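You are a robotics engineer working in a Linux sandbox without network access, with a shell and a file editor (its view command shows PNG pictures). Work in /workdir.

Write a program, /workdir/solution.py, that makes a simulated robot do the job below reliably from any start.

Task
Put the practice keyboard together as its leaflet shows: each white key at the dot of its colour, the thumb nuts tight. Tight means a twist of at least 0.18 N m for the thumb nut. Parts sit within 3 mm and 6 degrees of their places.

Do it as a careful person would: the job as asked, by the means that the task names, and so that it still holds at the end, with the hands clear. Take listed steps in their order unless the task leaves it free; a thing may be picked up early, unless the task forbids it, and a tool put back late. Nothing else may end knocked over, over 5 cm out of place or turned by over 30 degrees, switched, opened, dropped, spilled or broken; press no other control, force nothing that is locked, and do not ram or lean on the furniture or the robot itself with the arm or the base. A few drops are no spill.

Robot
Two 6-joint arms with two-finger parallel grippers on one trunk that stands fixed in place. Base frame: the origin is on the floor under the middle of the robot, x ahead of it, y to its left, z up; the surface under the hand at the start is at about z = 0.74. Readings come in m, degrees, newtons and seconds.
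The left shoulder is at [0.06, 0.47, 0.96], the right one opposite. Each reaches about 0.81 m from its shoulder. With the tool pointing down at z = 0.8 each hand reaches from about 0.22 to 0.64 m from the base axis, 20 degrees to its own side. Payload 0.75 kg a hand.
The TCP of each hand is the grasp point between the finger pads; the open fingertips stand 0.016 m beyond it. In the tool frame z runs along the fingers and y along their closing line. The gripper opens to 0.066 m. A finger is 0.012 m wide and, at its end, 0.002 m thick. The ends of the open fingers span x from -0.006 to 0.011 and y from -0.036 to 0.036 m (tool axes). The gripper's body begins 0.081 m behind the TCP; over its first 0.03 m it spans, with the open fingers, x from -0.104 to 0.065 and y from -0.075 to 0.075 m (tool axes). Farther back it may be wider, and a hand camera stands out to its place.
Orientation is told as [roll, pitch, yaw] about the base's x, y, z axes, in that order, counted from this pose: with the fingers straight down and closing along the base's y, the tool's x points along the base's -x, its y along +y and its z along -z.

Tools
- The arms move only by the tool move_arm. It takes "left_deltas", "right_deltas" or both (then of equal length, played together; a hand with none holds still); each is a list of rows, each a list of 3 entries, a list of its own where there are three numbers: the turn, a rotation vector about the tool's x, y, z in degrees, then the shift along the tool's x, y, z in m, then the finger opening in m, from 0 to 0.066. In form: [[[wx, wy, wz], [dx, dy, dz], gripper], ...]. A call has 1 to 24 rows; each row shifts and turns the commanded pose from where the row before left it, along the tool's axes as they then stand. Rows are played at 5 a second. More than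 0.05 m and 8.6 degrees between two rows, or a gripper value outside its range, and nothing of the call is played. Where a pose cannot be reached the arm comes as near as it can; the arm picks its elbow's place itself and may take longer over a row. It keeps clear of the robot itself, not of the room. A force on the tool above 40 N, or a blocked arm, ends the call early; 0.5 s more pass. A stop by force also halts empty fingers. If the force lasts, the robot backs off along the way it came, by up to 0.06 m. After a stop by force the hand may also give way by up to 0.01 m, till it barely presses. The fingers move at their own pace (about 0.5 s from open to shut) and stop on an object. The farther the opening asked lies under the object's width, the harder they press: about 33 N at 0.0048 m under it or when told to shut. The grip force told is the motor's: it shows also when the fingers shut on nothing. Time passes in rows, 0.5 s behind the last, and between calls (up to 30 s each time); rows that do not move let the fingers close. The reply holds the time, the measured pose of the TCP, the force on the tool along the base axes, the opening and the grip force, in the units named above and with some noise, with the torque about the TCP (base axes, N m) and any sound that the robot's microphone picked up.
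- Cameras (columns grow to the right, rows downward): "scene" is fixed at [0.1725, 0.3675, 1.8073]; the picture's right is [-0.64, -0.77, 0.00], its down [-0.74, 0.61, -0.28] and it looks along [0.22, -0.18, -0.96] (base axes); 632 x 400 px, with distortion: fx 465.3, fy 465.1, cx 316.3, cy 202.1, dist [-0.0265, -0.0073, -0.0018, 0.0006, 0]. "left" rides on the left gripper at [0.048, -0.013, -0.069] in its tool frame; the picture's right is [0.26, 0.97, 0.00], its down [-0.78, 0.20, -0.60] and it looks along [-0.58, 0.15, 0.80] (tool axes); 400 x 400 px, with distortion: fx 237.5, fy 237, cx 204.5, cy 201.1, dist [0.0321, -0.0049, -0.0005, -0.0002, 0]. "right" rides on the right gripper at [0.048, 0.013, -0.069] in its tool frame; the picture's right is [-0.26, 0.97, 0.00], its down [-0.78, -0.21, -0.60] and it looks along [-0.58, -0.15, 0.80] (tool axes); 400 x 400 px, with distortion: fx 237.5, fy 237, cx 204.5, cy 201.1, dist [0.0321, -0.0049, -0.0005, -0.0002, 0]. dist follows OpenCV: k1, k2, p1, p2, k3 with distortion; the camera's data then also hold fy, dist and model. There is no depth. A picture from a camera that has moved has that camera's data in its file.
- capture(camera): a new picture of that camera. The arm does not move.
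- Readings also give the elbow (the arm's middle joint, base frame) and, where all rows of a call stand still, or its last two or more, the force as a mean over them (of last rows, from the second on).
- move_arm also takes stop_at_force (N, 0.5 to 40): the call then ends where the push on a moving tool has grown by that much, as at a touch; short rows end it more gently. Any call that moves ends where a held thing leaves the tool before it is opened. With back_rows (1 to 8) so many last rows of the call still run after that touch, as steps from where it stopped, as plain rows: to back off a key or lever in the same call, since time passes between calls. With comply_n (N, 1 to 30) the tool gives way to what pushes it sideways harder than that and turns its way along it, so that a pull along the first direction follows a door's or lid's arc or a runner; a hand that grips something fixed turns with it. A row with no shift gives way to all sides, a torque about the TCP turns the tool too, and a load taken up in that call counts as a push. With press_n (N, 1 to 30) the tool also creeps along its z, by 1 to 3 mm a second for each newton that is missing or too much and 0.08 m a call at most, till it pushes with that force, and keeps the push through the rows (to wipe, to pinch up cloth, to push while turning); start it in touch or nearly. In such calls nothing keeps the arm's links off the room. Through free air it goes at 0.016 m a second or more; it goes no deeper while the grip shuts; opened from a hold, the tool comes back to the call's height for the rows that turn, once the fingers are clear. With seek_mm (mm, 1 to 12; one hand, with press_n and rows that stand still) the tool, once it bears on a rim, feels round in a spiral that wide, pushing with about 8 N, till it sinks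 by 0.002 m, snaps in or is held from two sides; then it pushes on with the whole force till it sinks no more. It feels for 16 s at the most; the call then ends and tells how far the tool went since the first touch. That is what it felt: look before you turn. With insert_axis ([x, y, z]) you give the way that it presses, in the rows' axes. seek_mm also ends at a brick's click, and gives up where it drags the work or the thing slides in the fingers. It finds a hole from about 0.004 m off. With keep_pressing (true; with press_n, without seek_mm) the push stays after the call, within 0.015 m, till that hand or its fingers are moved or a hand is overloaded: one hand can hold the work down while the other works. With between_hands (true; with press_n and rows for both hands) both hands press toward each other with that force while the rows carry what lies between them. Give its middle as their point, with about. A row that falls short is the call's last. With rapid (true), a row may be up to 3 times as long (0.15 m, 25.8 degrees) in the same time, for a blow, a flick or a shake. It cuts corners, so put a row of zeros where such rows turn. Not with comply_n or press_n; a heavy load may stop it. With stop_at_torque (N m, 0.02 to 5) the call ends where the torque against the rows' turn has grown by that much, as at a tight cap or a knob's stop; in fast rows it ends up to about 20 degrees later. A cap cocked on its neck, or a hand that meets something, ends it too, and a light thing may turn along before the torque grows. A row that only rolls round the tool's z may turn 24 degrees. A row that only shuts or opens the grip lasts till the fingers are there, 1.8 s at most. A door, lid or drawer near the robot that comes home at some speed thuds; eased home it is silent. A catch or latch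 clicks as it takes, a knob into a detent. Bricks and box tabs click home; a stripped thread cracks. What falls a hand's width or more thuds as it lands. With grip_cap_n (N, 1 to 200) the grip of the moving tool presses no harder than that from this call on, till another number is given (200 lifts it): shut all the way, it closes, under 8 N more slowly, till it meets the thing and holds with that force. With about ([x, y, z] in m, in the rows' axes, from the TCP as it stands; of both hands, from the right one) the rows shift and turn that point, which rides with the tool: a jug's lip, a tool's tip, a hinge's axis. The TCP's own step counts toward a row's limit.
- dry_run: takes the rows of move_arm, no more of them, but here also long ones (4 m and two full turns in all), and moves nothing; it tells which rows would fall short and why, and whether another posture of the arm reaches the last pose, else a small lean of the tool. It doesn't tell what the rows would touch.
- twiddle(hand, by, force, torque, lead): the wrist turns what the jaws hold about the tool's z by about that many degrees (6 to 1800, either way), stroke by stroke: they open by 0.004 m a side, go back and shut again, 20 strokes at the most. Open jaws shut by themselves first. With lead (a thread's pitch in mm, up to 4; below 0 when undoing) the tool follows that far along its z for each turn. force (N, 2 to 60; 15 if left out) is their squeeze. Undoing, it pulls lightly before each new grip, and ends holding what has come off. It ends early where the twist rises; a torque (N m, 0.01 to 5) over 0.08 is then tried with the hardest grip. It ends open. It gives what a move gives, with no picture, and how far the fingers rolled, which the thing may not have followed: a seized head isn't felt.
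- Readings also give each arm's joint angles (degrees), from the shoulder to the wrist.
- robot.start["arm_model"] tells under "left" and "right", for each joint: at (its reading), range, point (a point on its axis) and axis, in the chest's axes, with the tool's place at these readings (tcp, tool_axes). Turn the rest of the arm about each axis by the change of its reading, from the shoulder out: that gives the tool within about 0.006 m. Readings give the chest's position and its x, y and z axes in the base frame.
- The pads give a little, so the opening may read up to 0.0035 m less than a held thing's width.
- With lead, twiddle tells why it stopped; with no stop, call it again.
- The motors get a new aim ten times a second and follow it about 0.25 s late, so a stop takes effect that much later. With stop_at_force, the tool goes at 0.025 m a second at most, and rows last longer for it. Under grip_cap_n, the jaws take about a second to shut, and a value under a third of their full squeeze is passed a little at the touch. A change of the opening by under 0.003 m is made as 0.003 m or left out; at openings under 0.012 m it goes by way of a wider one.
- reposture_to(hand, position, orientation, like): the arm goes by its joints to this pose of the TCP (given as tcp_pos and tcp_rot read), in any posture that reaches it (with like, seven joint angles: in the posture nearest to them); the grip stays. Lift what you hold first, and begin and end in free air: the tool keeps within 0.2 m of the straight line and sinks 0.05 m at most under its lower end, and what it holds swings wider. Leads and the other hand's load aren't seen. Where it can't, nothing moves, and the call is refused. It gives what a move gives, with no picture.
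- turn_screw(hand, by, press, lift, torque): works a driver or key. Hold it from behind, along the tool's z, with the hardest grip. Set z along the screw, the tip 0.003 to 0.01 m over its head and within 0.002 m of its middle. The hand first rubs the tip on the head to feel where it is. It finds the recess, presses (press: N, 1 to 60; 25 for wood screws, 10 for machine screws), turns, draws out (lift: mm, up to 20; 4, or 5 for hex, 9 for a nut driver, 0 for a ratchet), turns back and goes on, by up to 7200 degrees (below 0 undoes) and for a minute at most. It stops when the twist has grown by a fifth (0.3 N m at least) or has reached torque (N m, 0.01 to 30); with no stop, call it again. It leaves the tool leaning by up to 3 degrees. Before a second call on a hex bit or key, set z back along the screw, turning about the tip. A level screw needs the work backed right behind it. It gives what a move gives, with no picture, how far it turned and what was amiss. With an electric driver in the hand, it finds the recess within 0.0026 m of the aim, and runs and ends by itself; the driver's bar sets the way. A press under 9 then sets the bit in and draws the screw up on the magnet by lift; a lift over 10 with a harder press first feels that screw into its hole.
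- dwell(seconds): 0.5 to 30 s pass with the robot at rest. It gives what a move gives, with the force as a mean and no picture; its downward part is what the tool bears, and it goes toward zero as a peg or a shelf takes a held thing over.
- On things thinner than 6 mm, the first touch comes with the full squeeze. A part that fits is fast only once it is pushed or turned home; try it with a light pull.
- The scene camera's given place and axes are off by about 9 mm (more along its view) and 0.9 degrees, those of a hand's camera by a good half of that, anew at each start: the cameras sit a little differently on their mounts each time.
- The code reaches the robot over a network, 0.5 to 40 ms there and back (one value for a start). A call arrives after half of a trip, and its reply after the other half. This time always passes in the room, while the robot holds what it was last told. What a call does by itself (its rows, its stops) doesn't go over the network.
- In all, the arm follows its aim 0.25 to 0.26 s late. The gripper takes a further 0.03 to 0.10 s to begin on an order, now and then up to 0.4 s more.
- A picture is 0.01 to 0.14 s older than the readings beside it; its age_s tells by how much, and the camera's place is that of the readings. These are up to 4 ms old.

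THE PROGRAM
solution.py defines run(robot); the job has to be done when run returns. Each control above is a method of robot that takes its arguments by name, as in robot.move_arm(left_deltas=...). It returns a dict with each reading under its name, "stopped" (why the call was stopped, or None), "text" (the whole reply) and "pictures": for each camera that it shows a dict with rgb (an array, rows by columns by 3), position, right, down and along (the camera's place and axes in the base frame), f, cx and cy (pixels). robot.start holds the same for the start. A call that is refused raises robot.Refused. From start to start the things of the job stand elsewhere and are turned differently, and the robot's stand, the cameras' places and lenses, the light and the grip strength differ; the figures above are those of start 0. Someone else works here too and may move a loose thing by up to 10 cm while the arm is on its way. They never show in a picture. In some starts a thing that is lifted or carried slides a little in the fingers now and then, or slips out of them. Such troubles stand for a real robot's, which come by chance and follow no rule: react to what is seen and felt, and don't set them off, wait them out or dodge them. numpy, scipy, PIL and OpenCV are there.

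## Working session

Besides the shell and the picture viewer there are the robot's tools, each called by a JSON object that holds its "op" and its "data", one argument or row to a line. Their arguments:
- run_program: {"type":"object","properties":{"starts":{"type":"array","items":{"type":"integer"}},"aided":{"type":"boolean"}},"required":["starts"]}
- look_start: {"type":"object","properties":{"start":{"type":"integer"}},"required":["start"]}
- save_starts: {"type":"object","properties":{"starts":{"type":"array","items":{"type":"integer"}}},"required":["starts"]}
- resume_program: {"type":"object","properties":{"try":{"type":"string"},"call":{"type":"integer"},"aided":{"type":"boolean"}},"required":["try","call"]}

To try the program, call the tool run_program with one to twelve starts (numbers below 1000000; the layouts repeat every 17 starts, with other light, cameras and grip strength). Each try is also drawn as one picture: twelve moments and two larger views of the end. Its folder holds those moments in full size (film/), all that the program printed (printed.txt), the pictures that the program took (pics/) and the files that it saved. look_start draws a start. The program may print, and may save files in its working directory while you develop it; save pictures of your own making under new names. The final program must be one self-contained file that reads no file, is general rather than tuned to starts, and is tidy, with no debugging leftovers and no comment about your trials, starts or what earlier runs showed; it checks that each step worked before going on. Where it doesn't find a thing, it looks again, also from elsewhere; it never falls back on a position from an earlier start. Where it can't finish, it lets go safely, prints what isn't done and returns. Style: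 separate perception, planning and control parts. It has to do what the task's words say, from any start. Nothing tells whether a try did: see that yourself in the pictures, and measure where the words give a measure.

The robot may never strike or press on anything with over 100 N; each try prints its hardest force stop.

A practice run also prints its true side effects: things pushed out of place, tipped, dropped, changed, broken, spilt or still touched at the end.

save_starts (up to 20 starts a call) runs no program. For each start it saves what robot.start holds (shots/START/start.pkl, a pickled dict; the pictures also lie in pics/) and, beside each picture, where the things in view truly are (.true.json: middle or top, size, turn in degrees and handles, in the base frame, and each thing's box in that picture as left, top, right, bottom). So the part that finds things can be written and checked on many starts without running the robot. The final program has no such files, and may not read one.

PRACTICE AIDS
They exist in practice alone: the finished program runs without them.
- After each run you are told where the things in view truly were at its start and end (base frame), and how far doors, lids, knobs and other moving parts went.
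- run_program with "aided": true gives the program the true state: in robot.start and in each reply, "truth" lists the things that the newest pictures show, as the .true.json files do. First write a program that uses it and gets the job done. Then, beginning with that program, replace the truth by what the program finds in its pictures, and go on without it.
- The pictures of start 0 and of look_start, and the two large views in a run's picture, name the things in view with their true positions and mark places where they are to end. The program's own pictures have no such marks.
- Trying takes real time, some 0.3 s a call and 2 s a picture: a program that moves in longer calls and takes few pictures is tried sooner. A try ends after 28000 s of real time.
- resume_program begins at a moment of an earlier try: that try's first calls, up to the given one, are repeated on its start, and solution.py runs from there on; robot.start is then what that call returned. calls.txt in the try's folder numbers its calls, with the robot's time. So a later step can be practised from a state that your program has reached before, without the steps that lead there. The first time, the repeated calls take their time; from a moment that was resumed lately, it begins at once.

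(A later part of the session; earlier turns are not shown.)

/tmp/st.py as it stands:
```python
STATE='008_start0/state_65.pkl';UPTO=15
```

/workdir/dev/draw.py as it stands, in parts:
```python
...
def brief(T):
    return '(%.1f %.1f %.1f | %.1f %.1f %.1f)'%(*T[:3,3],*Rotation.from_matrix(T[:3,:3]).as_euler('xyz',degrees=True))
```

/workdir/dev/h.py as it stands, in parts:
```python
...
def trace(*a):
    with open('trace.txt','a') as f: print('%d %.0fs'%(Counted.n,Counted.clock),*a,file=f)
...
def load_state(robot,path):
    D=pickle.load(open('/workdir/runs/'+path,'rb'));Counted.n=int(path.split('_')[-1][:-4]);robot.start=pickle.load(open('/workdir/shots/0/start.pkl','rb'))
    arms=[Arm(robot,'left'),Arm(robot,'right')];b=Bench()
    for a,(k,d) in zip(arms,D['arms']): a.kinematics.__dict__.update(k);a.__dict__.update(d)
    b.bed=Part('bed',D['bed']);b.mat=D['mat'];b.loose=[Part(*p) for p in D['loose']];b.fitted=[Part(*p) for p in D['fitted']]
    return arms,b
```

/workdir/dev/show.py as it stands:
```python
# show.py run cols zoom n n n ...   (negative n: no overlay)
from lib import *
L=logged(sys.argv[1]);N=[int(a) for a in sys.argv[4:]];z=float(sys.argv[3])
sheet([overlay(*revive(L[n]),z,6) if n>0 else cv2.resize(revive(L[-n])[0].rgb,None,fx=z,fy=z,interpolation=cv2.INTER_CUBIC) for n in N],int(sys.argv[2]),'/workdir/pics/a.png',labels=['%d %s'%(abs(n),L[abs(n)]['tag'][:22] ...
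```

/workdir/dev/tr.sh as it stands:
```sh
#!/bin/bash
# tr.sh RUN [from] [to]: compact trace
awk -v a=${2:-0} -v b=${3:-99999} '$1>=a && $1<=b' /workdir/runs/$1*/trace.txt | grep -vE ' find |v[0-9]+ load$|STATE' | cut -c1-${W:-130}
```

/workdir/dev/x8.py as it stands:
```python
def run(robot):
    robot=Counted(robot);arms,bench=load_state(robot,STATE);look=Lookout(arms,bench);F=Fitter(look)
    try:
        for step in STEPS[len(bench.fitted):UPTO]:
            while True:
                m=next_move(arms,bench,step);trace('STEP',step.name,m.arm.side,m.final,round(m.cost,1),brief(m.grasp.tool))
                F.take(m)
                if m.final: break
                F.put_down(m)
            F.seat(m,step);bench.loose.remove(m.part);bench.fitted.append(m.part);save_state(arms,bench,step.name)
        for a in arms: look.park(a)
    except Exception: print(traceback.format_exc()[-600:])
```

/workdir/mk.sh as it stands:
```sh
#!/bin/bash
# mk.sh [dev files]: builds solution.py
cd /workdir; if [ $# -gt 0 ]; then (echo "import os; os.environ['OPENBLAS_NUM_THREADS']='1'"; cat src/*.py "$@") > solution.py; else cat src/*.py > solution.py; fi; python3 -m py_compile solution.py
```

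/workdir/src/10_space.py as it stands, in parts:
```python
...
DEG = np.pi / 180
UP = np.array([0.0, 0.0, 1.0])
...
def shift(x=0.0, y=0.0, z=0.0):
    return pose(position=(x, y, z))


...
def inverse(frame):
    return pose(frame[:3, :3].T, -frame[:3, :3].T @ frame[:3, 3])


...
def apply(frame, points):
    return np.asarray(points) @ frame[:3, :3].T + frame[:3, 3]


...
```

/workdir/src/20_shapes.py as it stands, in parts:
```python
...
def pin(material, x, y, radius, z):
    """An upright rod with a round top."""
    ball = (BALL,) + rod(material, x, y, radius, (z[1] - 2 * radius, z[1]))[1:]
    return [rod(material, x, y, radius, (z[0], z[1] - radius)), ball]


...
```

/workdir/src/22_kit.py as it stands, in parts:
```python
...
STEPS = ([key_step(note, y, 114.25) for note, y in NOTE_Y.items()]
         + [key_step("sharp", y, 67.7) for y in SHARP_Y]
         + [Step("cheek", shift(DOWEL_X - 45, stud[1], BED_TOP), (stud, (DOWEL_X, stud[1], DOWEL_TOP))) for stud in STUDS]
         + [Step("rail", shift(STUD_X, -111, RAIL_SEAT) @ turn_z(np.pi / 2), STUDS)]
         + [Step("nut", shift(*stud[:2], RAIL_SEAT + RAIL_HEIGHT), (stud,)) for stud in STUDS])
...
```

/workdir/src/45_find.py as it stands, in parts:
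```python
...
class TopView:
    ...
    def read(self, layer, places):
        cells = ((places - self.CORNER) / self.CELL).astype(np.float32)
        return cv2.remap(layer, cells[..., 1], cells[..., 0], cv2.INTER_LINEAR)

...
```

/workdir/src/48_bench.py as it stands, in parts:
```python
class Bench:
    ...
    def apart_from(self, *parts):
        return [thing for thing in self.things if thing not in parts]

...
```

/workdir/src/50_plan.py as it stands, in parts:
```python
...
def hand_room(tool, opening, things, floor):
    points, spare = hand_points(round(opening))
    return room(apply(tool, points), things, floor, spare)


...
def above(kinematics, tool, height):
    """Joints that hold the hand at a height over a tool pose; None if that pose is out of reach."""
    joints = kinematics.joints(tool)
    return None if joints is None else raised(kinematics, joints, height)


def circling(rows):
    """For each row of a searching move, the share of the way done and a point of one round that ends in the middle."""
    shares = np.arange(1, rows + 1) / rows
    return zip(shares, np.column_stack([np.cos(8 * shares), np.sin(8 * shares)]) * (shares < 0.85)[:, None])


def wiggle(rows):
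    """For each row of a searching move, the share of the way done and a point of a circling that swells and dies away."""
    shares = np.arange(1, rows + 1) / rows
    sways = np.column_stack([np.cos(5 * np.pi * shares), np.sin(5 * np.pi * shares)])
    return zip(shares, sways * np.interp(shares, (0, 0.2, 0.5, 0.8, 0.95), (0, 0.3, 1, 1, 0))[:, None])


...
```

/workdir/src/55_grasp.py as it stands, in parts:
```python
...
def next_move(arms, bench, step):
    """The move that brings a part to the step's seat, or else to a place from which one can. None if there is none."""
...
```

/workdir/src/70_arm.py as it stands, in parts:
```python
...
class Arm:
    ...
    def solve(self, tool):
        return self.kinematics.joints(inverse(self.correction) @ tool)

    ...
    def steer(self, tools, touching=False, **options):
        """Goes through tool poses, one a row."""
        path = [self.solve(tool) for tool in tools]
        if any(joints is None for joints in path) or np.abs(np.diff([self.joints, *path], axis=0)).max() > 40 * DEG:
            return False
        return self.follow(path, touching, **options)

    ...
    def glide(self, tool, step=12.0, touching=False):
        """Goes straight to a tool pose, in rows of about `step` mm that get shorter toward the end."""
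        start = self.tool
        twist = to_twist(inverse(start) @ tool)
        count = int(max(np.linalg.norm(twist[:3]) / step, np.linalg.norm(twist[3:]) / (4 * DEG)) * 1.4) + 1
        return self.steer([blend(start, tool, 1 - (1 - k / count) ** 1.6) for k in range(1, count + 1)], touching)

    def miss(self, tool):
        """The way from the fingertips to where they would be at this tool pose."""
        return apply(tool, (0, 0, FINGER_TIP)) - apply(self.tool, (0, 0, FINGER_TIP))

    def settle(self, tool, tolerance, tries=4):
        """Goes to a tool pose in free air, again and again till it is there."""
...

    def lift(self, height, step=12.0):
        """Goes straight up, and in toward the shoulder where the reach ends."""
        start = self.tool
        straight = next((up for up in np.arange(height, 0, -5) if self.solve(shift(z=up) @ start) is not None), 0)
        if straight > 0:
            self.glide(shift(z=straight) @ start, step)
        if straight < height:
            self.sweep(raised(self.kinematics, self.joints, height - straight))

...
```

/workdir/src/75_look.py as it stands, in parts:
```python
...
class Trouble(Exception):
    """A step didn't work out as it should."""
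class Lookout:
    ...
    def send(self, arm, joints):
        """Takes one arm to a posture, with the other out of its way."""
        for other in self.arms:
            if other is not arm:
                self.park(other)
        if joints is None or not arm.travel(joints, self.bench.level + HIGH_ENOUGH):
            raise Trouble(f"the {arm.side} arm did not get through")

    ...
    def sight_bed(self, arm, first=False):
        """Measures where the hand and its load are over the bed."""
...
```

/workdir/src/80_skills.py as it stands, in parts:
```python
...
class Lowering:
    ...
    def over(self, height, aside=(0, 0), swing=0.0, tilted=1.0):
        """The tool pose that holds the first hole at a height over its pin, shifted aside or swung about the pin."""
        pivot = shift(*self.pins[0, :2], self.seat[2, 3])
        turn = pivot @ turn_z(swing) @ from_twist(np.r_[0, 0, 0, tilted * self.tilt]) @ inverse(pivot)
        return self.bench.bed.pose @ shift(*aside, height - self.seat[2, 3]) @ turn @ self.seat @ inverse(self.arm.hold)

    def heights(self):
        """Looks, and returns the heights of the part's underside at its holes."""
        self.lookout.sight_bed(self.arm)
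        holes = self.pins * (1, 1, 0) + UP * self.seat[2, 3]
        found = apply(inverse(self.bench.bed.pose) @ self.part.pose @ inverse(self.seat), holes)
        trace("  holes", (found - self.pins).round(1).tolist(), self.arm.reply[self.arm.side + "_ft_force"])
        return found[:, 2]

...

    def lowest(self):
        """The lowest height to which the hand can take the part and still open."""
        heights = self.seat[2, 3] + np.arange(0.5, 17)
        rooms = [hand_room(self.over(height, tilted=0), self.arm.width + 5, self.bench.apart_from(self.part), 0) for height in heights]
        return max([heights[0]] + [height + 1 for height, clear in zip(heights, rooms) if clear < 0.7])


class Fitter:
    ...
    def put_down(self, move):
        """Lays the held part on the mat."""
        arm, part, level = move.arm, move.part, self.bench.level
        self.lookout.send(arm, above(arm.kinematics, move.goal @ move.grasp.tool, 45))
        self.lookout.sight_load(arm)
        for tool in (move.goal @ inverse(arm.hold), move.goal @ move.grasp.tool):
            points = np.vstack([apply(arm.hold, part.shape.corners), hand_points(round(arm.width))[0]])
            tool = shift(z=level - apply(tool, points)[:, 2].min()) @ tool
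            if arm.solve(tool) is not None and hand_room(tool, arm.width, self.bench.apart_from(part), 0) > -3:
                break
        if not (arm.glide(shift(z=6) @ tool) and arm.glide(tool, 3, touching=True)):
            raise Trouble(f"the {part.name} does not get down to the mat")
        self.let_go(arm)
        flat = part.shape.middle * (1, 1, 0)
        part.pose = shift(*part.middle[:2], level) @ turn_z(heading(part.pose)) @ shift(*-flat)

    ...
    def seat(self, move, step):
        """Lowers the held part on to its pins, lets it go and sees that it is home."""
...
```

```bash
cd /workdir && cat src/45_find.py; cat dev/lib.py dev/draw.py dev/v.py
```

```text
# ======================================================================
# Perception: finding the kit's things in pictures
# ======================================================================

# Patches (material, span in x, span in y) by which each kind of thing shows from above; "-" marks an absent material.
MARKS = {
    "bed": [[("felt", (-70, -50), (-76, 76)), ("felt", (97, 109), (-76, 76)), ("walnut", (-38, 0), (-90, 90)),
             ("walnut", (-96, -82), (-100, 100)), ("walnut", (-74, -58), (91, 104)),
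             ("walnut", (-74, -58), (-104, -91)), ("-walnut", (-150, -134), (-100, 100))]],
    "key": [[("white", (70, 101), (-3, 3)), ("white", (30, 70), (-3, 3)), ("maple", (109, 140), (-3, 3)),
             ("maple", (140, 188), (-3, 3)), ("-white", (58, 100), (12, 15)), ("-white", (58, 100), (-15, -12))],
            [("white", (28, 40), (-4, 4)), ("white", (3, 28), (-4, 4)), ("maple", (50, 120), (-3, 3)),
             ("maple", (120, 205), (-3, 3)), ("-white", (5, 40), (17, 21)), ("-white", (5, 40), (-21, -17))]],
    "sharp": [[("black", (32, 52), (-3, 3)), ("black", (6, 32), (-3, 3)), ("maple", (64, 95), (-3, 3)),
               ("maple", (95, 150), (-3, 3)), ("-white", (-20, -5), (-3, 3))]],
    "cheek": [[("walnut", (70, 140), (-9, 9)), ("walnut", (3, 70), (-9, 9)), ("walnut", (140, 207), (-9, 9)),
               ("-walnut", (-24, -12), (-9, 9)), ("-walnut", (222, 234), (-9, 9))]],
    "rail": [[("red", (74, 148), (-8, 8)), ("red", (3, 74), (-8, 8)), ("red", (148, 219), (-8, 8)),
              ("-red", (3, 219), (21, 25)), ("-red", (3, 219), (-25, -21))]],
    "nut": [[("brass", (-8, 8), (-8, 8)), ("-white", (-16, 16), (-16, 16)), ("-brass", (20, 26), (-16, 16)),
             ("-brass", (-26, -20), (-16, 16))]],
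}
SURFACES = ("anything", "mat", "walnut", "maple", "white", "black", "felt", "red", "brass")
LIKELY, SURE = 0.52, 0.68


def surface_odds(view):
    """For each pixel, how likely it shows each of SURFACES."""
    tints = tint(cv2.GaussianBlur(view.rgb * view.gain, (0, 0), 0.8))
    odds = [(1 + tint_misfit(tints, np.array(material), np.array(0.15)) / 8) ** -5.5 / float(TINT_SPREAD[material].prod())
            for material in map(MATERIAL.get, SURFACES)]
    return np.stack(odds, 2) / sum(odds)[:, :, None]


class TopView:
    """Pictures laid on a level plane: for each of SURFACES, how likely each cell shows it."""

    CELL, CORNER, CELLS = 2.0, np.array([120.0, -720.0]), (330, 760)

    def __init__(self, views, height, known=()):
        self.height = height
        cells = np.indices(self.CELLS).transpose(1, 2, 0) * self.CELL + self.CORNER
        points = np.dstack([cells, np.full(self.CELLS, height)])
        total, self.seen = np.zeros(self.CELLS + (len(SURFACES),), np.float32), np.zeros(self.CELLS, np.float32)
        for view in views:
            free = view.free.copy()
            for part in known:
                for low, high in zip(part.shape.low, part.shape.high):
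                    view.blank(free, apply(part.pose, list(itertools.product(*zip(low, high)))), 1)
            pixels = view.project(points).astype(np.float32)
            steepness = np.maximum(unit(view.pose[:3, 3] - points)[..., 2] - 0.3, 0)
            weight = (cv2.remap(free, pixels, None, cv2.INTER_NEAREST) * steepness ** 8).astype(np.float32)
            total += weight[..., None] * cv2.remap(surface_odds(view), pixels, None, cv2.INTER_NEAREST)
            self.seen += weight
        self.odds = dict(zip(SURFACES, (total / (self.seen[..., None] + 1e-12)).transpose(2, 0, 1).copy()))
        self.seen = self.seen > 1e-10

    def read(self, layer, places):
        cells = ((places - self.CORNER) / self.CELL).astype(np.float32)
        return cv2.remap(layer, cells[..., 1], cells[..., 0], cv2.INTER_LINEAR)

    def match(self, marks, count, prior=lambda places: np.ones(len(places))):
        """The level frames at which these marks fit best, with their scores."""
        material, x, y = marks[0]
        anchor = np.array([sum(x), sum(y), 0]) / 2
        reach = np.mean([min(x[0] for _, x, _ in marks), max(x[1] for _, x, _ in marks)])
        strength = cv2.blur(self.odds[material], (3, 3))
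        seeds = np.argwhere((strength > 0.35) & (np.indices(self.CELLS).sum(0) % 2 == 0)) * self.CELL + self.CORNER
        seeds = seeds[prior(seeds) > 0]
        layers = {name: np.where(self.seen, self.odds[name.strip("-")], np.float32(0.25)) for name, _, _ in marks}
        found = []
        for angle in np.arange(0, 360, 4) * DEG:
            turn = turn_z(angle) @ shift(*-anchor)
            places = seeds[::1 + len(seeds) // 8000]
            score = prior(places + apply(turn, (reach, 0, 0))[:2]) ** len(marks)
            places, score = places[score > 0], score[score > 0]
            for name, x, y in marks[::-1]:
                if len(places):
                    probes = apply(turn, box_skin((x, y, (0, 0)), 3 + max(x[1] - x[0], y[1] - y[0]) / 12))[:, :2]
                    share = self.read(layers[name], places[:, None] + probes).mean(1)
                    share = 1 - share if name[0] == "-" else share
                    places, score = places[share > 0.15], (score * share)[share > 0.15]
            found += [(score[k] ** (1 / len(marks)), shift(*places[k]) @ turn) for k in np.argsort(-score)[:300]]
        best = []
        found.sort(key=lambda entry: -entry[0])
        while found and len(best) < count and found[0][0] > 0.4:
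            best.append(found[0])
            apart = inverse(found[0][1] @ shift(*anchor)) @ np.array([frame for _, frame in found]) @ shift(*anchor)
            same = (np.abs(apart[:, 0, 3]) < 45) & (np.abs(apart[:, 1, 3]) < 11) & (apart[:, 0, 0] > 0.9)
            same |= np.hypot(apart[:, 0, 3], apart[:, 1, 3]) < 13
            found = [entry for entry, drop in zip(found, same) if not drop]
        return best


def pooled(supports):
    count = sum(support.count for support in supports)
    return Support(sum(support.share * support.count for support in supports) / max(count, 1), count)


def lock(view, bodies, doubt, attempts):
    """Sets a view's place by known bodies, from up to `doubt` mm off. Returns whether that worked."""
    start, jitter = view.pose, np.random.default_rng(0)
    focus = start @ shift(z=np.clip(np.linalg.norm(bodies[0].middle - start[:3, 3]), 120, 280))
    for attempt in range(attempts):
        freedom = Freedom([view], focus, [2 * doubt] * 3 + [doubt / 2] * 3)
        freedom.move(jitter.normal(size=6) * freedom.spread / 4 * min(attempt, 1))
        reaches = [reach for reach in (20, 10, 5, 3) if reach <= 2 * doubt]
        support = pooled(fit_edges([view], bodies, [freedom], reaches=reaches, spacing=8).values())
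        if support.count > 130 and support.share > 0.7:
            return True
        view.pose = start
        if support.count < 100:
            break
    return False


def find_bed(view, level):
    """The bed as a roughly placed view shows it, with the view's place set to suit; None if it doesn't show it."""
    for _, frame in TopView([view], level + BED_TOP).match(MARKS["bed"][0], 2):
        bed = Part("bed", shift(z=level) @ frame)
        if lock(view, [bed], 12, 5):
            return bed
    return None


def calibrate(views, landmarks, reach=3):
    """Fits the arms' errors, and the places of things that lie flat, to views that are locked on those things."""
    outlines = [Edges(view, landmarks, [], reach, 9) for view in views]
    freedoms = [Calibration(kinematics, views) for kinematics in {view.kinematics for view in views}]
    freedoms += [resting([part], 30, 5, lift=0.05, tilt=0.005) for part in landmarks]
    freedoms += [Freedom(landmarks, np.eye(4), (1e-3, 1e-3, 2, 1e-4, 1e-4, 1e-4))]
    for width in np.array([0.5, 0.5, 0.3, 0.2]) * reach:
        improve([edges for edges in outlines if len(edges.body)], freedoms + [slack(view, 0.7, 0.2) for view in views], width)


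def colour_excess(views, bed):
    """By what factor each colour channel shows the bed's felt and wood too strongly."""
    excess = []
    for material, x, z in (("felt", (-68, -52), 19.5), ("walnut", (-30, -14), BED_TOP)):
        points = apply(bed.pose, box_skin((x, (-76, 76), (z, z)), 8))
        tints = [tint(view.colours(view.project(points)[None]))[0, view.shows(view.project(points))] for view in views]
        excess.append(np.median(np.vstack(tints + [LOOKS[material][:3]]), 0) - LOOKS[material][:3])
    _, red, blue = np.mean(excess, 0)
    return np.exp(excess[0][0] + np.array([red, 0, blue]) - (red + blue) / 3)


def colour_agreement(views, part, others):
    """How well the pictures' colours suit a part at its pose, from 0 to 1. Each of its materials counts alike."""
    shape, ring = part.shape, np.array([(math.cos(k * np.pi / 4), math.sin(k * np.pi / 4)) for k in range(8)])
    probes = []
    for low, high, material in zip(shape.low, shape.high, shape.material):
        across = 0.5 + ring * (0.1 if material == MATERIAL["hole"] else 0.38)
        probes += [low + (high - low) * (*place, z) for place in across for z in (0, 0.5, 1)]
    scores, materials = [], []
    for view in views:
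        pixels = view.project(apply(part.pose, probes))
        _, shade, body, solid, _, material = first_hits(view, [part] + list(others), pixels)
        misfit = tint_misfit(tint(view.colours(pixels[None])[0]), material, shade)
        keep = view.shows(pixels) & (body == 0) & (solid == np.arange(len(probes)) // 24)
        scores.append(1 / (1 + (misfit[keep] / 7) ** 2))
        materials.append(material[keep])
    scores, materials = np.concatenate(scores), np.concatenate(materials)
    return np.mean([scores[materials == k].mean() for k in set(materials)] or [0.0])


def lying(shape, quarters):
    """A part's pose over the level frame on which it lies, rolled about its length by so many quarter turns."""
    roll = turn_x(quarters * np.pi / 2) @ shift(z=-shape.high[0, 2] / 2)
    return shift(z=-apply(roll, shape.corners)[:, 2].min()) @ roll


def end_for_end(shape):
    return shift(shape.middle[0]) @ turn_z(np.pi) @ shift(-shape.middle[0])


def clearest_views(views, part, count):
    """The views that show most of a part, and most steeply."""
    spine = apply(part.pose, part.shape.middle + np.linspace(-0.55, 0.55, 12)[:, None] * (part.shape.size[0], 0, 0))
    merits = [(view.shows(view.project(spine)) * unit(view.pose[:3, 3] - spine)[:, 2] ** 2).mean() for view in views]
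    return [views[k] for k in np.argsort(merits)[::-1][:count] if merits[k] > 0.12]


def rate(views, part, others, reaches, freedom):
    """Fits a part to pictures, and rates from 0 to 1 how well it then explains them."""
    places = [view.pose for view in views]
    near = [other for other in others if np.linalg.norm(other.middle - part.middle) < 190]
    freedoms = [freedom] + [Freedom([view], view.pose, (0.7, 0.7, 0.7, 0.15, 0.15, 0.15)) for view in views]
    support = fit_edges(views, [part], freedoms, near, reaches, spacing=3 if part.kind == "nut" else 6)[part]
    rating = support.share * support.count / (support.count + 4) * math.sqrt(colour_agreement(views, part, near))
    for view, place in zip(views, places):
        view.pose = place
    return rating * (1.0 if part.pose[2, 2] > 0.8 else 0.9)


def identify(views, names, frame, others):
    """Which of these like things lies at a level frame, and on which of its sides: (rating, part)."""
    sample = Part("re" if names[0] in NOTES and len(names) > 1 else names[0], frame)
    views, rated = clearest_views(views, sample, 2), [(0.0, None)]
    sides = {"nut": (0, 2), "cheek": (0, 1), "rail": (0, 1)}.get(sample.kind, (0, 1, -1, 2))
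    starts = [(0, 0), (0, 4), (0, -4)] + [(quarters, 0) for quarters in sides[1:]]
    for quarters, aside in starts if views else ():
        part = Part(sample.name, frame @ shift(y=aside) @ lying(sample.shape, quarters))
        if rate(views, part, others, (9, 5), resting([part], 15, 6, lift=1.5, tilt=0.1)) < 0.25:
            continue
        turns = [np.eye(4)] + [end_for_end(part.shape)] * (part.kind == "cheek")
        variants = [Part(name, part.pose @ turn) for name in names for turn in turns]
        variants.sort(key=lambda variant: -colour_agreement(views, variant, []))
        for variant in variants[:3 if quarters else 1]:
            rated.append((rate(views, variant, others, (5, 3), resting([variant], 8, 4, lift=3, tilt=0.6)), variant))
        if max(rating for rating, _ in rated) > SURE:
            break
    return max(rated, key=lambda entry: entry[0])


def overlap(part, other):
    """Whether two things would fill the same room."""
    spine = part.shape.middle * (1, 0, 0.7) + np.linspace(-0.45, 0.45, 20)[:, None] * (part.shape.size[0], 0, 0)
    return (other.shape.gaps(apply(inverse(other.pose) @ part.pose, spine)) < 1.5).mean() > 0.2


def find_parts(views, bench, lift=0.0):
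    """Adds to the bench those of its missing parts that the views show, lying `lift` over the mat or the table."""
    top = TopView(views, bench.level + lift + 16, [] if lift else bench.things) if bench.missing() else None
    for kind in ("key", "sharp", "cheek", "rail", "nut"):
        def wanted():
            return [name for name in bench.missing() if Part(name).kind == kind]

        def accept(part):
            if part.name in wanted() and not any(overlap(part, other) for other in bench.things):
                bench.loose.append(part)

        matches = [match for marks in MARKS[kind] if wanted() for match in top.match(marks, 2 * len(wanted()) + 3, bench.on_offer)]
        doubtful = []
        for _, frame in sorted(matches, key=lambda match: -match[0]):
            if wanted():
                frame = shift(z=bench.floor(Part(wanted()[0], frame).middle) + lift) @ frame
                if not any(overlap(Part(wanted()[0], frame), other) for other in bench.things):
                    rating, part = identify(views, list(dict.fromkeys(wanted())), frame, bench.things)
                    trace("find", kind, round(_, 2), round(rating, 2), part and part.name, part and brief(part.pose @ shift(*part.shape.middle)))
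                    if rating > SURE:
                        accept(part)
                    elif rating > LIKELY:
                        doubtful.append((rating, part))
        for _, part in sorted(doubtful, key=lambda entry: -entry[0]):
            accept(part)

# loads the program's sections + drawing helpers for offline work
import os; os.environ['OPENBLAS_NUM_THREADS']='1'
import sys,glob,json,time,pickle; sys.path.insert(0,'/workdir/dev')
from v import sheet,load
for f in sorted(glob.glob('/workdir/src/*.py')): exec(compile(open(f).read(),f,'exec'))
np.set_printoptions(precision=2,suppress=True,linewidth=200)
exec(open('/workdir/dev/draw.py').read())
def survey_data(run):
    D=load(run)
    class R: start=D['start']
    A={s:Arm(R,s) for s in('left','right')};V=[]
    for e in D['log']:
        v=View(e['p'],A[e['side']].kinematics,e['q'],A[e['side']].gain);v.hide_fingers(66,16);v.tag=e['tag'];v.side=e['side'];V.append(v)
    return A,V
def truth(s): return json.load(open(f'/workdir/shots/{s%17}/pics/000_scene.true.json'))['things']
VERB=int(os.environ.get('VERB',0))
def trace(*a):
    if VERB: print(*a)
def compare(parts,s):
    T=truth(s);out=[]
    for p in parts:
        c=[t for t in T if p.name in t['name'].split()]
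        if not c: out.append(f'{p.name}{p.middle.round()}');continue
        t=min(c,key=lambda t:np.linalg.norm(np.array(t['centre'])*1000-p.middle));d=p.middle-np.array(t['centre'])*1000
        out.append('%s %.0f,%.0f,%.0f/%.0f'%(p.name,*d,wrap(heading(p.pose)-(t['yaw']+90*(p.name!='rail'))*DEG)/DEG)+('' if p.pose[2,2]>.998 else ' T%.0f'%np.degrees(np.arccos(p.pose[2,2]))))
    print(len(parts),'; '.join(out))
def surveyed(s):
    A,V=survey_data(f'006_start{s}');(A['left'].gain[:],A['right'].gain[:]),el,er,C,P=pickle.load(open(f'/tmp/s1_{s}.pkl','rb'));A['left'].kinematics.errors=el;A['right'].kinematics.errors=er
    for v,(T,l) in zip(V,C): v.pose=T;v.locked=l;v.hide_fingers(66)
    return A,V,[Part(*p) for p in P]
PAL=np.array([(120,120,120),(40,70,130),(120,60,20),(230,190,110),(255,255,255),(0,0,0),(0,200,0),(255,0,0),(255,255,0)],float)
def topimg(top): return (np.einsum('kij,kc->ijc',np.array([top.odds[n] for n in SURFACES]),PAL)+60*~top.seen[...,None]).astype(np.uint8)
def logged(run):
    out={}
    with open(glob.glob(f'/workdir/runs/{run}*/views.pkl')[0] if '_' not in run else f'/workdir/runs/{run}/views.pkl','rb') as f:
        while True:
            try: d=pickle.load(f)
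            except EOFError: return out
            out[d['n']]=d
def revive(d):
    v=View.__new__(View);v.__dict__.update(d['v']);v.rgb=cv2.imdecode(d['png'],1);v.free=np.unpackbits(d['free']).reshape(400,400)
    v.kinematics=Kinematics.__new__(Kinematics);v.kinematics.__dict__.update(d['kin']);return v,[Part(*b) for b in d['bodies']]
def overlay(view,bodies,z=2,spacing=5):
    im=view.rgb.copy();im[view.free==0,2]+=30
    im=cv2.resize(im,None,fx=z,fy=z,interpolation=cv2.INTER_CUBIC)
    if bodies:
        E=Edges(view,list(bodies),[],3,spacing)
        if len(E.body):
            for p,w in zip(view.project(E.points()),E.gaps(0.7)[1]): cv2.circle(im,tuple(np.rint(((p+.5)*z-.5)*4).astype(int).tolist()),2+int(z),(0,255,0) if w>.5 else (255,0,255),-1,cv2.LINE_AA,2)
    return im
def brief(T):
    return '(%.1f %.1f %.1f | %.1f %.1f %.1f)'%(*T[:3,3],*Rotation.from_matrix(T[:3,:3]).as_euler('xyz',degrees=True))
import pickle,cv2,numpy as np,glob,os
def load(run): return pickle.load(open(f'/workdir/runs/{run}/log.pkl','rb'))
def sheet(ims,cols,path,scale=1.0,flip=True,labels=None):
    out=[]
    for i,im in enumerate(ims):
        im=np.ascontiguousarray(im[::-1,::-1,::-1] if flip else im[:,:,::-1])
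        if scale!=1: im=cv2.resize(im,None,fx=scale,fy=scale,interpolation=cv2.INTER_CUBIC if scale>1 else cv2.INTER_AREA)
        cv2.putText(im,str(labels[i] if labels else i),(3,16),0,0.55,(0,255,255),1)
        out.append(im)
    while len(out)%cols: out.append(out[0]*0)
    cv2.imwrite(path,np.vstack([np.hstack(out[i:i+cols]) for i in range(0,len(out),cols)]))
```

```bash
cd /workdir; dev/tr.sh 012 287 400 | tail -50; tail -3 runs/012_start0/calls.txt; head -3 runs/012_start0/calls.txt; sed -n '285,289p' runs/012_start0/calls.txt | cut -c1-150
```

```text
287 415s v74 seated 0.63 (-0.3 -0.0 0.7 | 0.5 0.3 -0.3)
287 415s STEP si left True 0.9 (73.2 0.0 22.5 | 180.0 -24.0 -0.0)
289 419s v75 part si 0.84 [-0.2 -0.4 -0. ]
295 426s gripped 11.299999999999999 [ 0.5  1.3 -0.3] 33.0
297 428s load si 0.94 (-0.6 -0.3 0.1 | -0.2 0.0 -0.3) 11.299999999999999
299 431s load si 0.89 (-0.0 0.1 -0.1 | 0.1 0.1 -0.1) 11.299999999999999
299 431s v78 bed 0.75 187 load 0.80 221 [ 1.1  0.9 -1.2  0.2 -0.1 -0. ]
301 433s load si 0.89 (0.0 0.0 0.1 | -0.0 -0.1 -0.0) 11.299999999999999
301 433s v80 bed 0.75 184 load 0.79 221 [ 0.6  0.2 -0.5  0.  -0.   0.1]
301 433s   holes [[3.5, 1.4, 6.2], [3.5, 2.2, 12.9]] [1.8, -1.0, 2.2]
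306 437s     step [-0.3 -0.7 -0. ] [0.6, -1.5, -1.2]
307 438s     step [-0.2 -0.3 -0.1] [0.5, -0.5, 2.5]
308 438s     step [ 0.9 -0.4  0.2] [-4.8, 7.2, 0.7]
310 439s load si 0.89 (0.1 0.0 0.2 | 0.0 -0.3 -0.0) 11.299999999999999
310 439s v82 bed 0.76 227 load 0.80 224 [ 0.8  0.2 -0.   0.1 -0.   0.1]
310 439s   holes [[1.0, -0.3, -4.3], [1.0, 0.1, 1.5]] [-4.3, 6.0, 2.2]
313 445s load si 0.9 (-0.1 -0.0 -0.1 | -0.1 0.2 -0.2) 11.299999999999999
313 445s v84 bed 0.77 252 load 0.80 221 [ 0.9  0.1 -0.   0.  -0.1  0.1]
313 445s   holes [[0.0, -0.5, -12.4], [0.0, -0.0, -5.6]] [-2.5, 2.4, 3.7]
316 452s load si 0.9 (0.1 0.0 0.2 | -0.0 -0.3 0.1) 11.299999999999999
316 452s v86 bed 0.76 248 load 0.80 224 [ 1.1  0.3 -0.7  0.1 -0.1  0.1]
316 452s   holes [[0.9, -0.5, -11.7], [0.9, -0.1, -5.5]] [-2.3, 2.3, 2.8]
319 458s load si 0.9 (0.0 -0.0 0.1 | -0.1 -0.1 0.0) 11.299999999999999
319 458s v88 bed 0.76 253 load 0.80 224 [ 0.6  0.1  0.  -0.   0.   0.2]
319 458s   holes [[1.0, -0.5, -10.7], [1.0, 0.0, -4.3]] [-1.8, 0.5, 7.0]
322 465s load si 0.89 (-0.2 -0.0 -0.2 | -0.1 1.6 0.0) 11.299999999999999
322 465s v90 bed 0.78 253 load 0.79 215 [ 0.8 -0.  -0.  -0.  -0.   0. ]
322 465s   holes [[1.0, -0.4, -10.0], [1.0, 0.2, -2.0]] [0.4, -1.0, 4.5]
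320 459.8 s move_arm
321 464.9 s move_arm
322 464.9 s capture
1 3.6 s move_arm
2 7.1 s move_arm
3 7.1 s capture
285 413.4 s move_arm
286 414.9 s move_arm
287 415.0 s capture
288 418.9 s move_arm
289 418.9 s capture
```

```bash
cd /workdir; dev/tr.sh 012 65 287 | grep -E 'STEP|holes|release|seated' | cut -c1-110; python3 dev/show.py 012 2 2 -84 -90
```

```text
65 0s STEP do left True 0.8 (73.2 0.0 22.5 | 180.0 -24.0 -0.0)
85 149s   holes [[2.7, -0.2, 6.3], [2.7, -0.1, 12.6]] [-0.2, -0.1, 3.4]
92 153s   holes [[1.4, 0.2, -2.0], [1.4, 0.4, 4.1]] [0.1, 0.8, 6.3]
94 154s   holes [[-1.2, 0.1, 4.4], [-1.2, -0.0, 10.3]] [0.4, 0.9, -5.8]
101 165s   holes [[0.7, 0.4, -2.4], [0.7, 0.9, 3.8]] [1.3, -0.2, 4.5]
104 171s   holes [[-0.8, 0.6, -15.6], [-0.8, 1.2, -9.6]] [-3.0, 2.9, 2.5]
105 173s release 0.5 [ 0.1 -0.5  0.4]
110 179s v15 seated 0.76 (-0.2 0.4 -0.4 | 1.3 0.6 0.3)
110 179s STEP re left True 0.8 (73.2 0.0 22.5 | 180.0 -24.0 -0.0)
123 194s   holes [[2.6, 0.1, 5.6], [2.6, 0.2, 11.7]] [0.5, -0.3, 3.2]
132 200s   holes [[0.4, 0.1, -3.1], [0.4, 0.2, 2.9]] [2.4, -1.0, 3.3]
135 206s   holes [[0.4, -0.2, -14.0], [0.4, 0.1, -7.9]] [-2.7, 1.5, 3.3]
136 208s release 0.5 [ 0.7 -0.2 -0.3]
141 215s v26 seated 0.66 (-0.4 0.2 -0.1 | 1.4 0.3 -0.5)
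141 215s STEP mi left True 0.8 (73.2 0.0 22.5 | 180.0 -24.0 -0.0)
161 254s   holes [[5.3, -0.2, 10.9], [5.3, 0.3, 18.7]] [-0.2, 0.8, 2.9]
170 260s   holes [[1.4, -0.2, -1.4], [1.4, -0.0, 5.0]] [1.8, -2.1, 3.5]
172 261s   holes [[-0.2, -0.1, 3.9], [-0.2, -0.2, 9.6]] [3.2, -2.3, -6.6]
181 273s   holes [[-0.1, -0.2, -2.6], [-0.1, -0.1, 3.3]] [0.8, -2.7, 3.7]
184 279s   holes [[-0.9, -1.1, -14.2], [-0.9, -1.4, -8.1]] [-4.5, 1.3, 3.5]
185 282s release 0.5 [-0.   0.9 -1.1]
190 288s v41 seated 0.59 (0.1 -0.7 -0.0 | 2.0 0.3 -0.6)
190 288s STEP fa left True 1.3 (73.2 0.0 22.5 | 180.0 -24.0 -0.0)
204 304s   holes [[1.7, 0.5, 6.3], [1.7, 0.6, 12.3]] [1.3, -1.0, 3.4]
212 309s   holes [[-0.9, 0.2, -2.9], [-0.9, 0.4, 3.5]] [-2.5, 1.0, 2.8]
215 315s   holes [[0.4, -0.7, -13.9], [0.4, -0.9, -6.9]] [-2.6, 3.3, 3.7]
216 316s release 11.499999999999996 [ 0.6  0.7 -0.3]
221 322s v52 seated 0.73 (-0.3 -0.8 -0.1 | 0.2 0.3 -0.7)
221 322s STEP sol left True 1.2 (138.8 0.0 23.0 | 180.0 -15.0 180.0)
236 344s   holes [[1.8, 0.5, 6.2], [1.8, 0.5, 13.4]] [1.7, -1.3, 2.8]
242 347s   holes [[1.6, -0.3, -2.9], [1.6, -0.2, 2.7]] [7.2, -3.5, -2.5]
245 353s   holes [[-0.3, -0.3, -12.9], [-0.3, -0.1, -6.8]] [-9.6, 6.1, 0.5]
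246 356s release 0.5 [-0.3  0.6 -2.9]
251 362s v63 seated 0.74 (-0.1 -0.3 0.7 | 1.2 -0.4 0.2)
251 362s STEP la left True 0.9 (73.2 0.0 22.5 | 180.0 -24.0 -0.0)
269 394s   holes [[5.0, -0.3, 10.1], [5.0, 0.3, 18.0]] [-0.5, -2.0, 2.6]
278 400s   holes [[0.0, 0.3, -5.0], [0.0, 0.5, 0.9]] [0.0, -2.1, 2.9]
281 406s   holes [[1.0, -0.5, -13.0], [1.0, -0.3, -6.5]] [-2.0, 1.1, 6.9]
282 409s release 0.5 [ 1.  -0.1 -1. ]
287 415s v74 seated 0.63 (-0.3 -0.0 0.7 | 0.5 0.3 -0.3)
287 415s STEP si left True 0.9 (73.2 0.0 22.5 | 180.0 -24.0 -0.0)
```

View /workdir/pics/a.png

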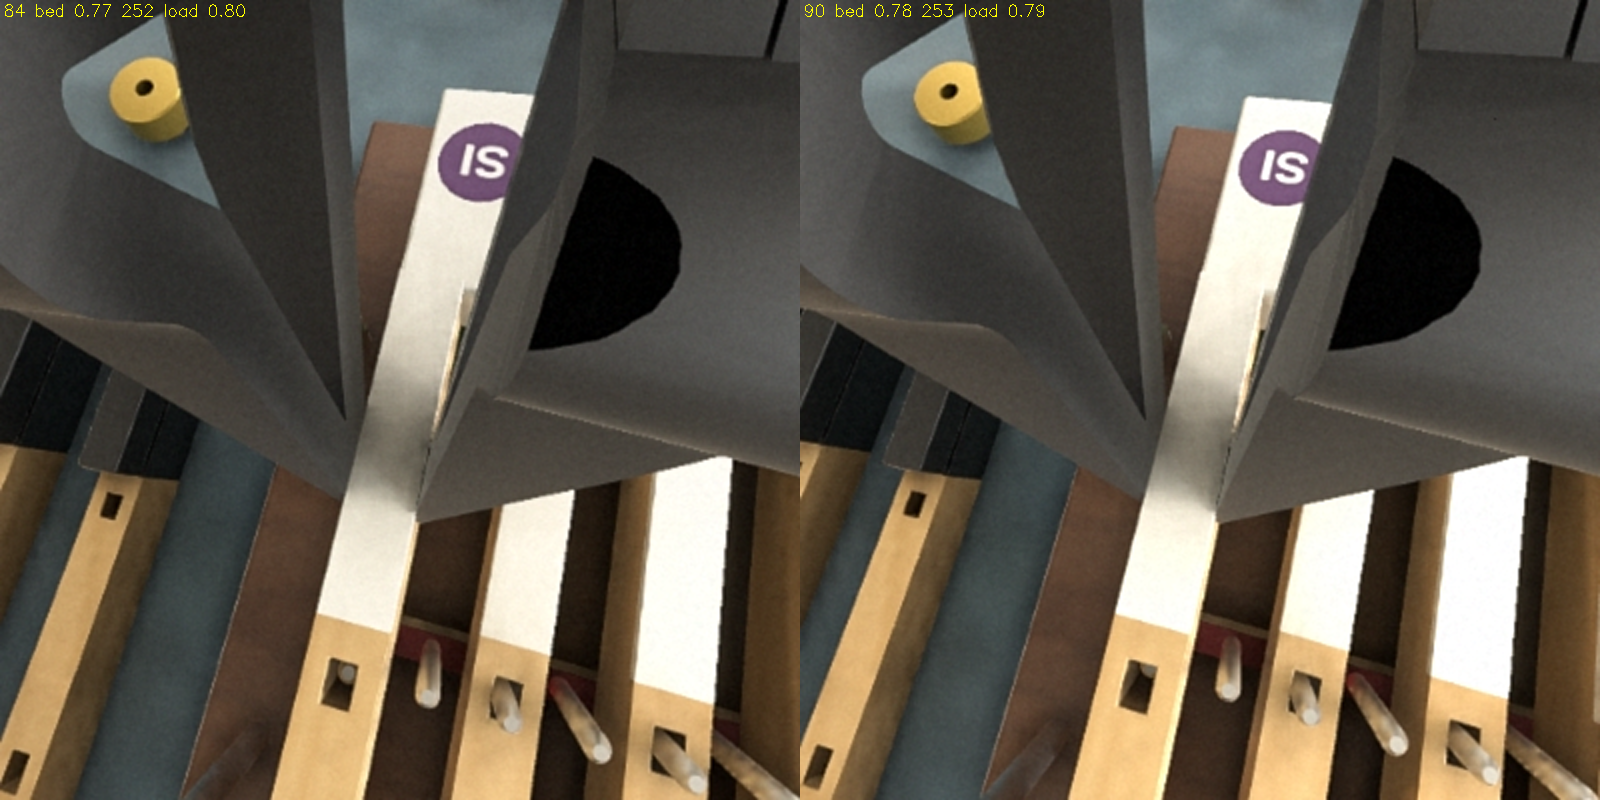

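```bash
cd /workdir && python3 - <<'E'
import re
p='src/80_skills.py';s=open(p).read()
a=s.index('    def heights(self):');b=s.index('    def lowest(self):')
s=s[:a]+'''    def depths(self):
        """Looks, and returns how far the part's underside is below the top of each pin."""
        self.lookout.sight_bed(self.arm)
        holes = self.pins * (1, 1, 0) + UP * self.seat[2, 3]
        found = apply(inverse(self.bench.bed.pose) @ self.part.pose @ inverse(self.seat), holes)
        trace("  holes", (found - self.pins).round(1).tolist(), self.arm.reply[self.arm.side + "_ft_force"])
        return self.pins[:, 2] - found[:, 2]

    def approach(self):
        arm, top = self.arm, self.pins[0, 2]
        self.lookout.send(arm, above(arm.kinematics, self.over(top), 38))
        self.lookout.sight_bed(arm, first=True)

    def meet_first_pin(self):
        arm, top = self.arm, self.pins[0, 2]
        for radius in (0.0, 1.1, 1.9, 1.1, 2.7):
            arm.glide(self.over(top + 5))
            self.depths()
            if not arm.settle(self.over(top + 2.5), 0.8):
                break
            for height in (1.0, -0.5, -2.0):
                arm.steer([self.over(top + height + 1.5 * (1 - share), radius * sway) for share, sway in circling(10 if radius else 1)], True)
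                trace("    step", arm.miss(self.over(top + height)).round(1), arm.reply[arm.side + "_ft_force"])
            arm.sink(self.over(top - 4.5))
            if self.depths()[0] > 2.2:
                return
        raise Trouble(f"the {self.part.name} does not find its pin")

    def meet_second_pin(self, lowest):
        arm, (first, second) = self.arm, self.pins[:, 2]
        start, end = min(first - 4, second + 3), max(lowest, second - 9)
        clear_of_neighbour = 0.6 * DEG * (self.part.kind == "key")
        for radius in (0.7, 1.4, 2.2, 3.0) + (4.0,) * (self.part.kind == "rail"):
            arm.glide(self.over(start), 5)
            reach = radius / np.linalg.norm(self.span[:2]) + 0.15 * DEG
            arm.steer([self.over(start + (end - start) * share, (0, 0), clear_of_neighbour * share + reach * sway[1], 1 - share)
                       for share, sway in wiggle(22)], True)
            if self.depths().min() > 2.6:
                return
        raise Trouble(f"the {self.part.name} does not go down")

'''+s[b:]
s=s.replace('''        arm.glide(tool, 3, touching=True)
        trace("release"''','''        arm.sink(tool)
        trace("release"''')
open(p,'w').write(s)
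p='src/70_arm.py';s=open(p).read()
s=s.replace('''    def lift(self, height''','''    def sink(self, tool):
        """Goes slowly down to a tool pose where it may touch something, and makes up for a little of its lag."""
        arrived = self.glide(tool, 3, touching=True)
        lag = min(-self.miss(tool)[2], 2.5)
        return arrived and (lag < 1 or self.steer([shift(z=-lag) @ tool], touching=True))

    def lift(self, height''')
open(p,'w').write(s)
E
echo "STATE='012_start0/state_287.pkl';UPTO=15" > /tmp/st.py; ./mk.sh dev/h.py /tmp/st.py dev/x8.py
```

```text
(no output)
```

{"op": "resume_program", "data": {
  "try": "012_start0",
  "call": 287
}}

```text
start 0: the program ran to its end; ended at 498 s after 71 calls; force stops 0; side effects: none; picture: runs/013_start0/film.png
truly, at the start (base frame, m): key bed middle [0.427, 0.189, 0.791], turned -90.0 degrees; do key middle [0.436, 0.516, 0.758], turned -90.0 degrees; re key middle [0.436, 0.387, 0.758], turned -90.0 degrees; mi key middle [0.435, 0.602, 0.758], turned -90.0 degrees; fa key middle [0.436, 0.344, 0.758], turned -90.0 degrees; sol key middle [0.436, 0.473, 0.758], turned -90.0 degrees; la key middle [0.436, 0.559, 0.758], turned -90.0 degrees; si key middle [0.436, 0.43, 0.758], turned -90.0 degrees; sharp key middle [0.451, 0.037, 0.763], turned -90.0 degrees; sharp key middle [0.451, -0.002, 0.763], turned -90.0 degrees; sharp key middle [0.451, -0.041, 0.763], turned -90.0 degrees; sharp key middle [0.522, -0.08, 0.763], turned -81.0 degrees; sharp key middle [0.451, -0.119, 0.763], turned -90.0 degrees; cheek block middle [0.438, -0.167, 0.767], turned -90.0 degrees; cheek block middle [0.317, -0.216, 0.767], turned -90.0 degrees; key stop rail middle [0.237, 0.36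, 0.757], turned 86.0 degrees
truly, at the end (base frame, m): key bed middle [0.427, 0.189, 0.791], turned -90.0 degrees; do key middle [0.436, 0.26, 0.785], turned -90.0 degrees; re key middle [0.436, 0.237, 0.785], turned -90.0 degrees; mi key middle [0.437, 0.213, 0.785], turned -89.0 degrees; fa key middle [0.437, 0.189, 0.785], turned -90.0 degrees; sol key middle [0.437, 0.166, 0.785], turned -89.0 degrees; la key middle [0.437, 0.143, 0.785], turned -90.0 degrees; si key middle [0.437, 0.119, 0.785], turned -89.0 degrees; sharp key middle [0.46, 0.251, 0.79], turned -90.0 degrees; sharp key middle [0.451, -0.002, 0.763], turned -90.0 degrees; sharp key middle [0.451, -0.041, 0.763], turned -90.0 degrees; sharp key middle [0.522, -0.08, 0.763], turned -81.0 degrees; sharp key middle [0.451, -0.119, 0.763], turned -90.0 degrees; cheek block middle [0.438, -0.167, 0.767], turned -90.0 degrees; cheek block middle [0.317, -0.216, 0.767], turned -90.0 degrees; key stop rail middle [0.237, 0.36, 0.757], turned 86.0 degrees
Traceback (most recent call last):
  File "solution.py", line 1827, in run
    F.take(m)
    ~~~~~~^^^
  File "solution.py", line 1726, in take
    raise Trouble(f"the fingers do not get down to the {part.name}")
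<run_path>.Trouble: the fingers do not get down to the sharp
```

```bash
cd /workdir; dev/tr.sh 013 310 400 | tail -50; ls runs/013_start0
```

```text
310 440s     step [-0.  -0.4 -0.8] [-4.7, 4.3, 1.8]
313 441s load si 0.89 (0.0 0.0 -0.0 | -0.1 -0.0 -0.2) 11.299999999999999
313 441s v8 bed 0.75 231 load 0.79 220 [ 0.5 -0.1  0.1 -0.   0.1  0.1]
313 441s   holes [[0.2, 0.3, -5.8], [0.2, 0.6, 0.2]] [-1.9, 1.5, 2.4]
316 448s load si 0.9 (-0.0 -0.0 0.1 | -0.2 0.1 -0.0) 11.299999999999999
316 448s v10 bed 0.75 249 load 0.80 220 [ 0.6 -0.1 -0.  -0.  -0.   0. ]
316 448s   holes [[1.1, -0.4, -12.0], [1.1, 0.2, -5.5]] [-2.1, 1.4, 8.7]
318 451s release 0.5 [ 0.4 -0.1 -0.6]
323 457s v11 seated 0.71 (-0.1 0.3 0.8 | 3.5 0.5 0.0)
323 457s STEP sharp left True 1.1 (90.2 0.0 23.5 | 180.0 -24.0 -0.0)
325 460s v12 part sharp 0.85 [-0.9  0.9 -0.1]
329 465s gripped 11.1 [ 1.2 -0.8  0.1] 33.5
331 467s load sharp 0.89 (-0.4 -0.2 -0.7 | 0.2 -0.2 -0.1) 11.1
333 470s load sharp 0.81 (0.0 0.0 -0.1 | 0.1 -0.1 -0.0) 11.1
333 470s v15 bed 0.79 215 load 0.68 207 [ 0.2 -0.1  0.2  0.1 -0.  -0.1]
335 472s load sharp 0.8 (0.3 0.0 0.0 | 0.1 -0.6 0.0) 11.1
335 472s v17 bed 0.76 178 load 0.68 186 [-0.5 -0.3  1.2  0.3  0.  -0.2]
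335 472s   holes [[1.0, -0.3, 8.1], [1.0, -0.2, 13.9]] [-0.2, -0.1, 3.3]
339 475s     step [ 0.9  1.1 -0.6] [-0.1, -1.2, 2.8]
340 476s     step [ 0.5 -0.8  1.5] [-6.8, 4.2, 1.1]
341 477s     step [ 0.4 -0.1  0.4] [-6.4, 3.3, 2.7]
343 478s load sharp 0.78 (-0.0 0.0 0.0 | 0.1 0.0 -0.0) 11.1
343 478s v19 bed 0.76 176 load 0.63 174 [-0.6 -0.6  1.2  0.2  0.1 -0.3]
343 478s   holes [[-0.3, 0.0, -5.2], [-0.3, 0.1, 0.8]] [-5.4, 3.1, 2.7]
346 484s load sharp 0.78 (0.0 -0.0 0.0 | -0.0 -0.0 -0.1) 11.1
346 484s v21 bed 0.78 168 load 0.60 160 [-1.2 -0.7  1.5  0.2  0.3 -0.2]
346 484s   holes [[0.2, 0.6, -15.5], [0.2, 0.6, -9.7]] [-3.6, 2.1, 2.7]
347 485s release 10.499999999999996 [-1.1 -0.5 -0.4]
352 491s v22 seated 0.66 (0.3 -0.1 -0.4 | -0.5 -0.6 -0.1)
352 491s STEP sharp left True 1.2 (87.9 0.0 22.4 | 180.0 -35.0 -0.0)
354 494s v23 part sharp 0.83 [-0.9  0.9 -0.3]
calls.txt
film
film.png
pics
printed.txt
solution.py
state_323.pkl
state_352.pkl
trace.txt
views.pkl
```

```bash
cd /workdir && tail -8 runs/013_start0/calls.txt; ls runs/013_start0/film; cat > dev/t3.py <<'E'
from lib import *
exec(open('/workdir/dev/h.py').read().replace('def trace(','def _t('))
class R: pass
arms,b=load_state(R,'013_start0/state_352.pkl')
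m=next_move(arms,b,STEPS[8]);a=m.arm;T=m.start@m.grasp.tool
for z in (50,22,3,0): print(z,None if a.solve(shift(z=z)@T) is None else a.solve(shift(z=z)@T)/DEG)
print(a.kinematics.limits/DEG, brief(T))
for t in b.apart_from(m.part): print(t.name,round(hand_room(T,30,[t],0),1),end='; ')
E
cd dev && python3 t3.py
```

```text
351 490.6 s move_arm
352 490.6 s capture
353 494.3 s move_arm
354 494.3 s capture
355 495.7 s move_arm
356 496.5 s move_arm
357 497.2 s move_arm
358 497.9 s move_arm
00_109s.png
01_127s.png
02_155s.png
03_173s.png
04_194s.png
05_233s.png
06_263s.png
07_315s.png
08_353s.png
09_392s.png
10_460s.png
11_498s.png
50 [-58.21  51.45  60.94  34.37  54.06 100.24]
22 [-58.21  54.25  61.18  35.77  51.67  97.89]
3 [-58.21  56.33  60.99  36.73  50.21  96.37]
0 [-58.21  56.67  60.93  36.88  50.    96.13]
[[-175.  175.]
 [-104.   70.]
 [   2.  178.]
 [-175.  175.]
 [-105.  126.]
 [-175.  175.]] (453.2 -3.5 771.3 | -180.0 -35.0 0.0)
bed 34.3; do 113.1; re 113.1; mi 113.1; fa 113.1; sol 113.1; la 113.1; si 113.1; sharp 113.1; sharp 113.1; sharp 113.1; sharp 9.9; cheek 113.1; cheek 113.1; rail 113.1; nut 113.1; nut 113.1; 
```

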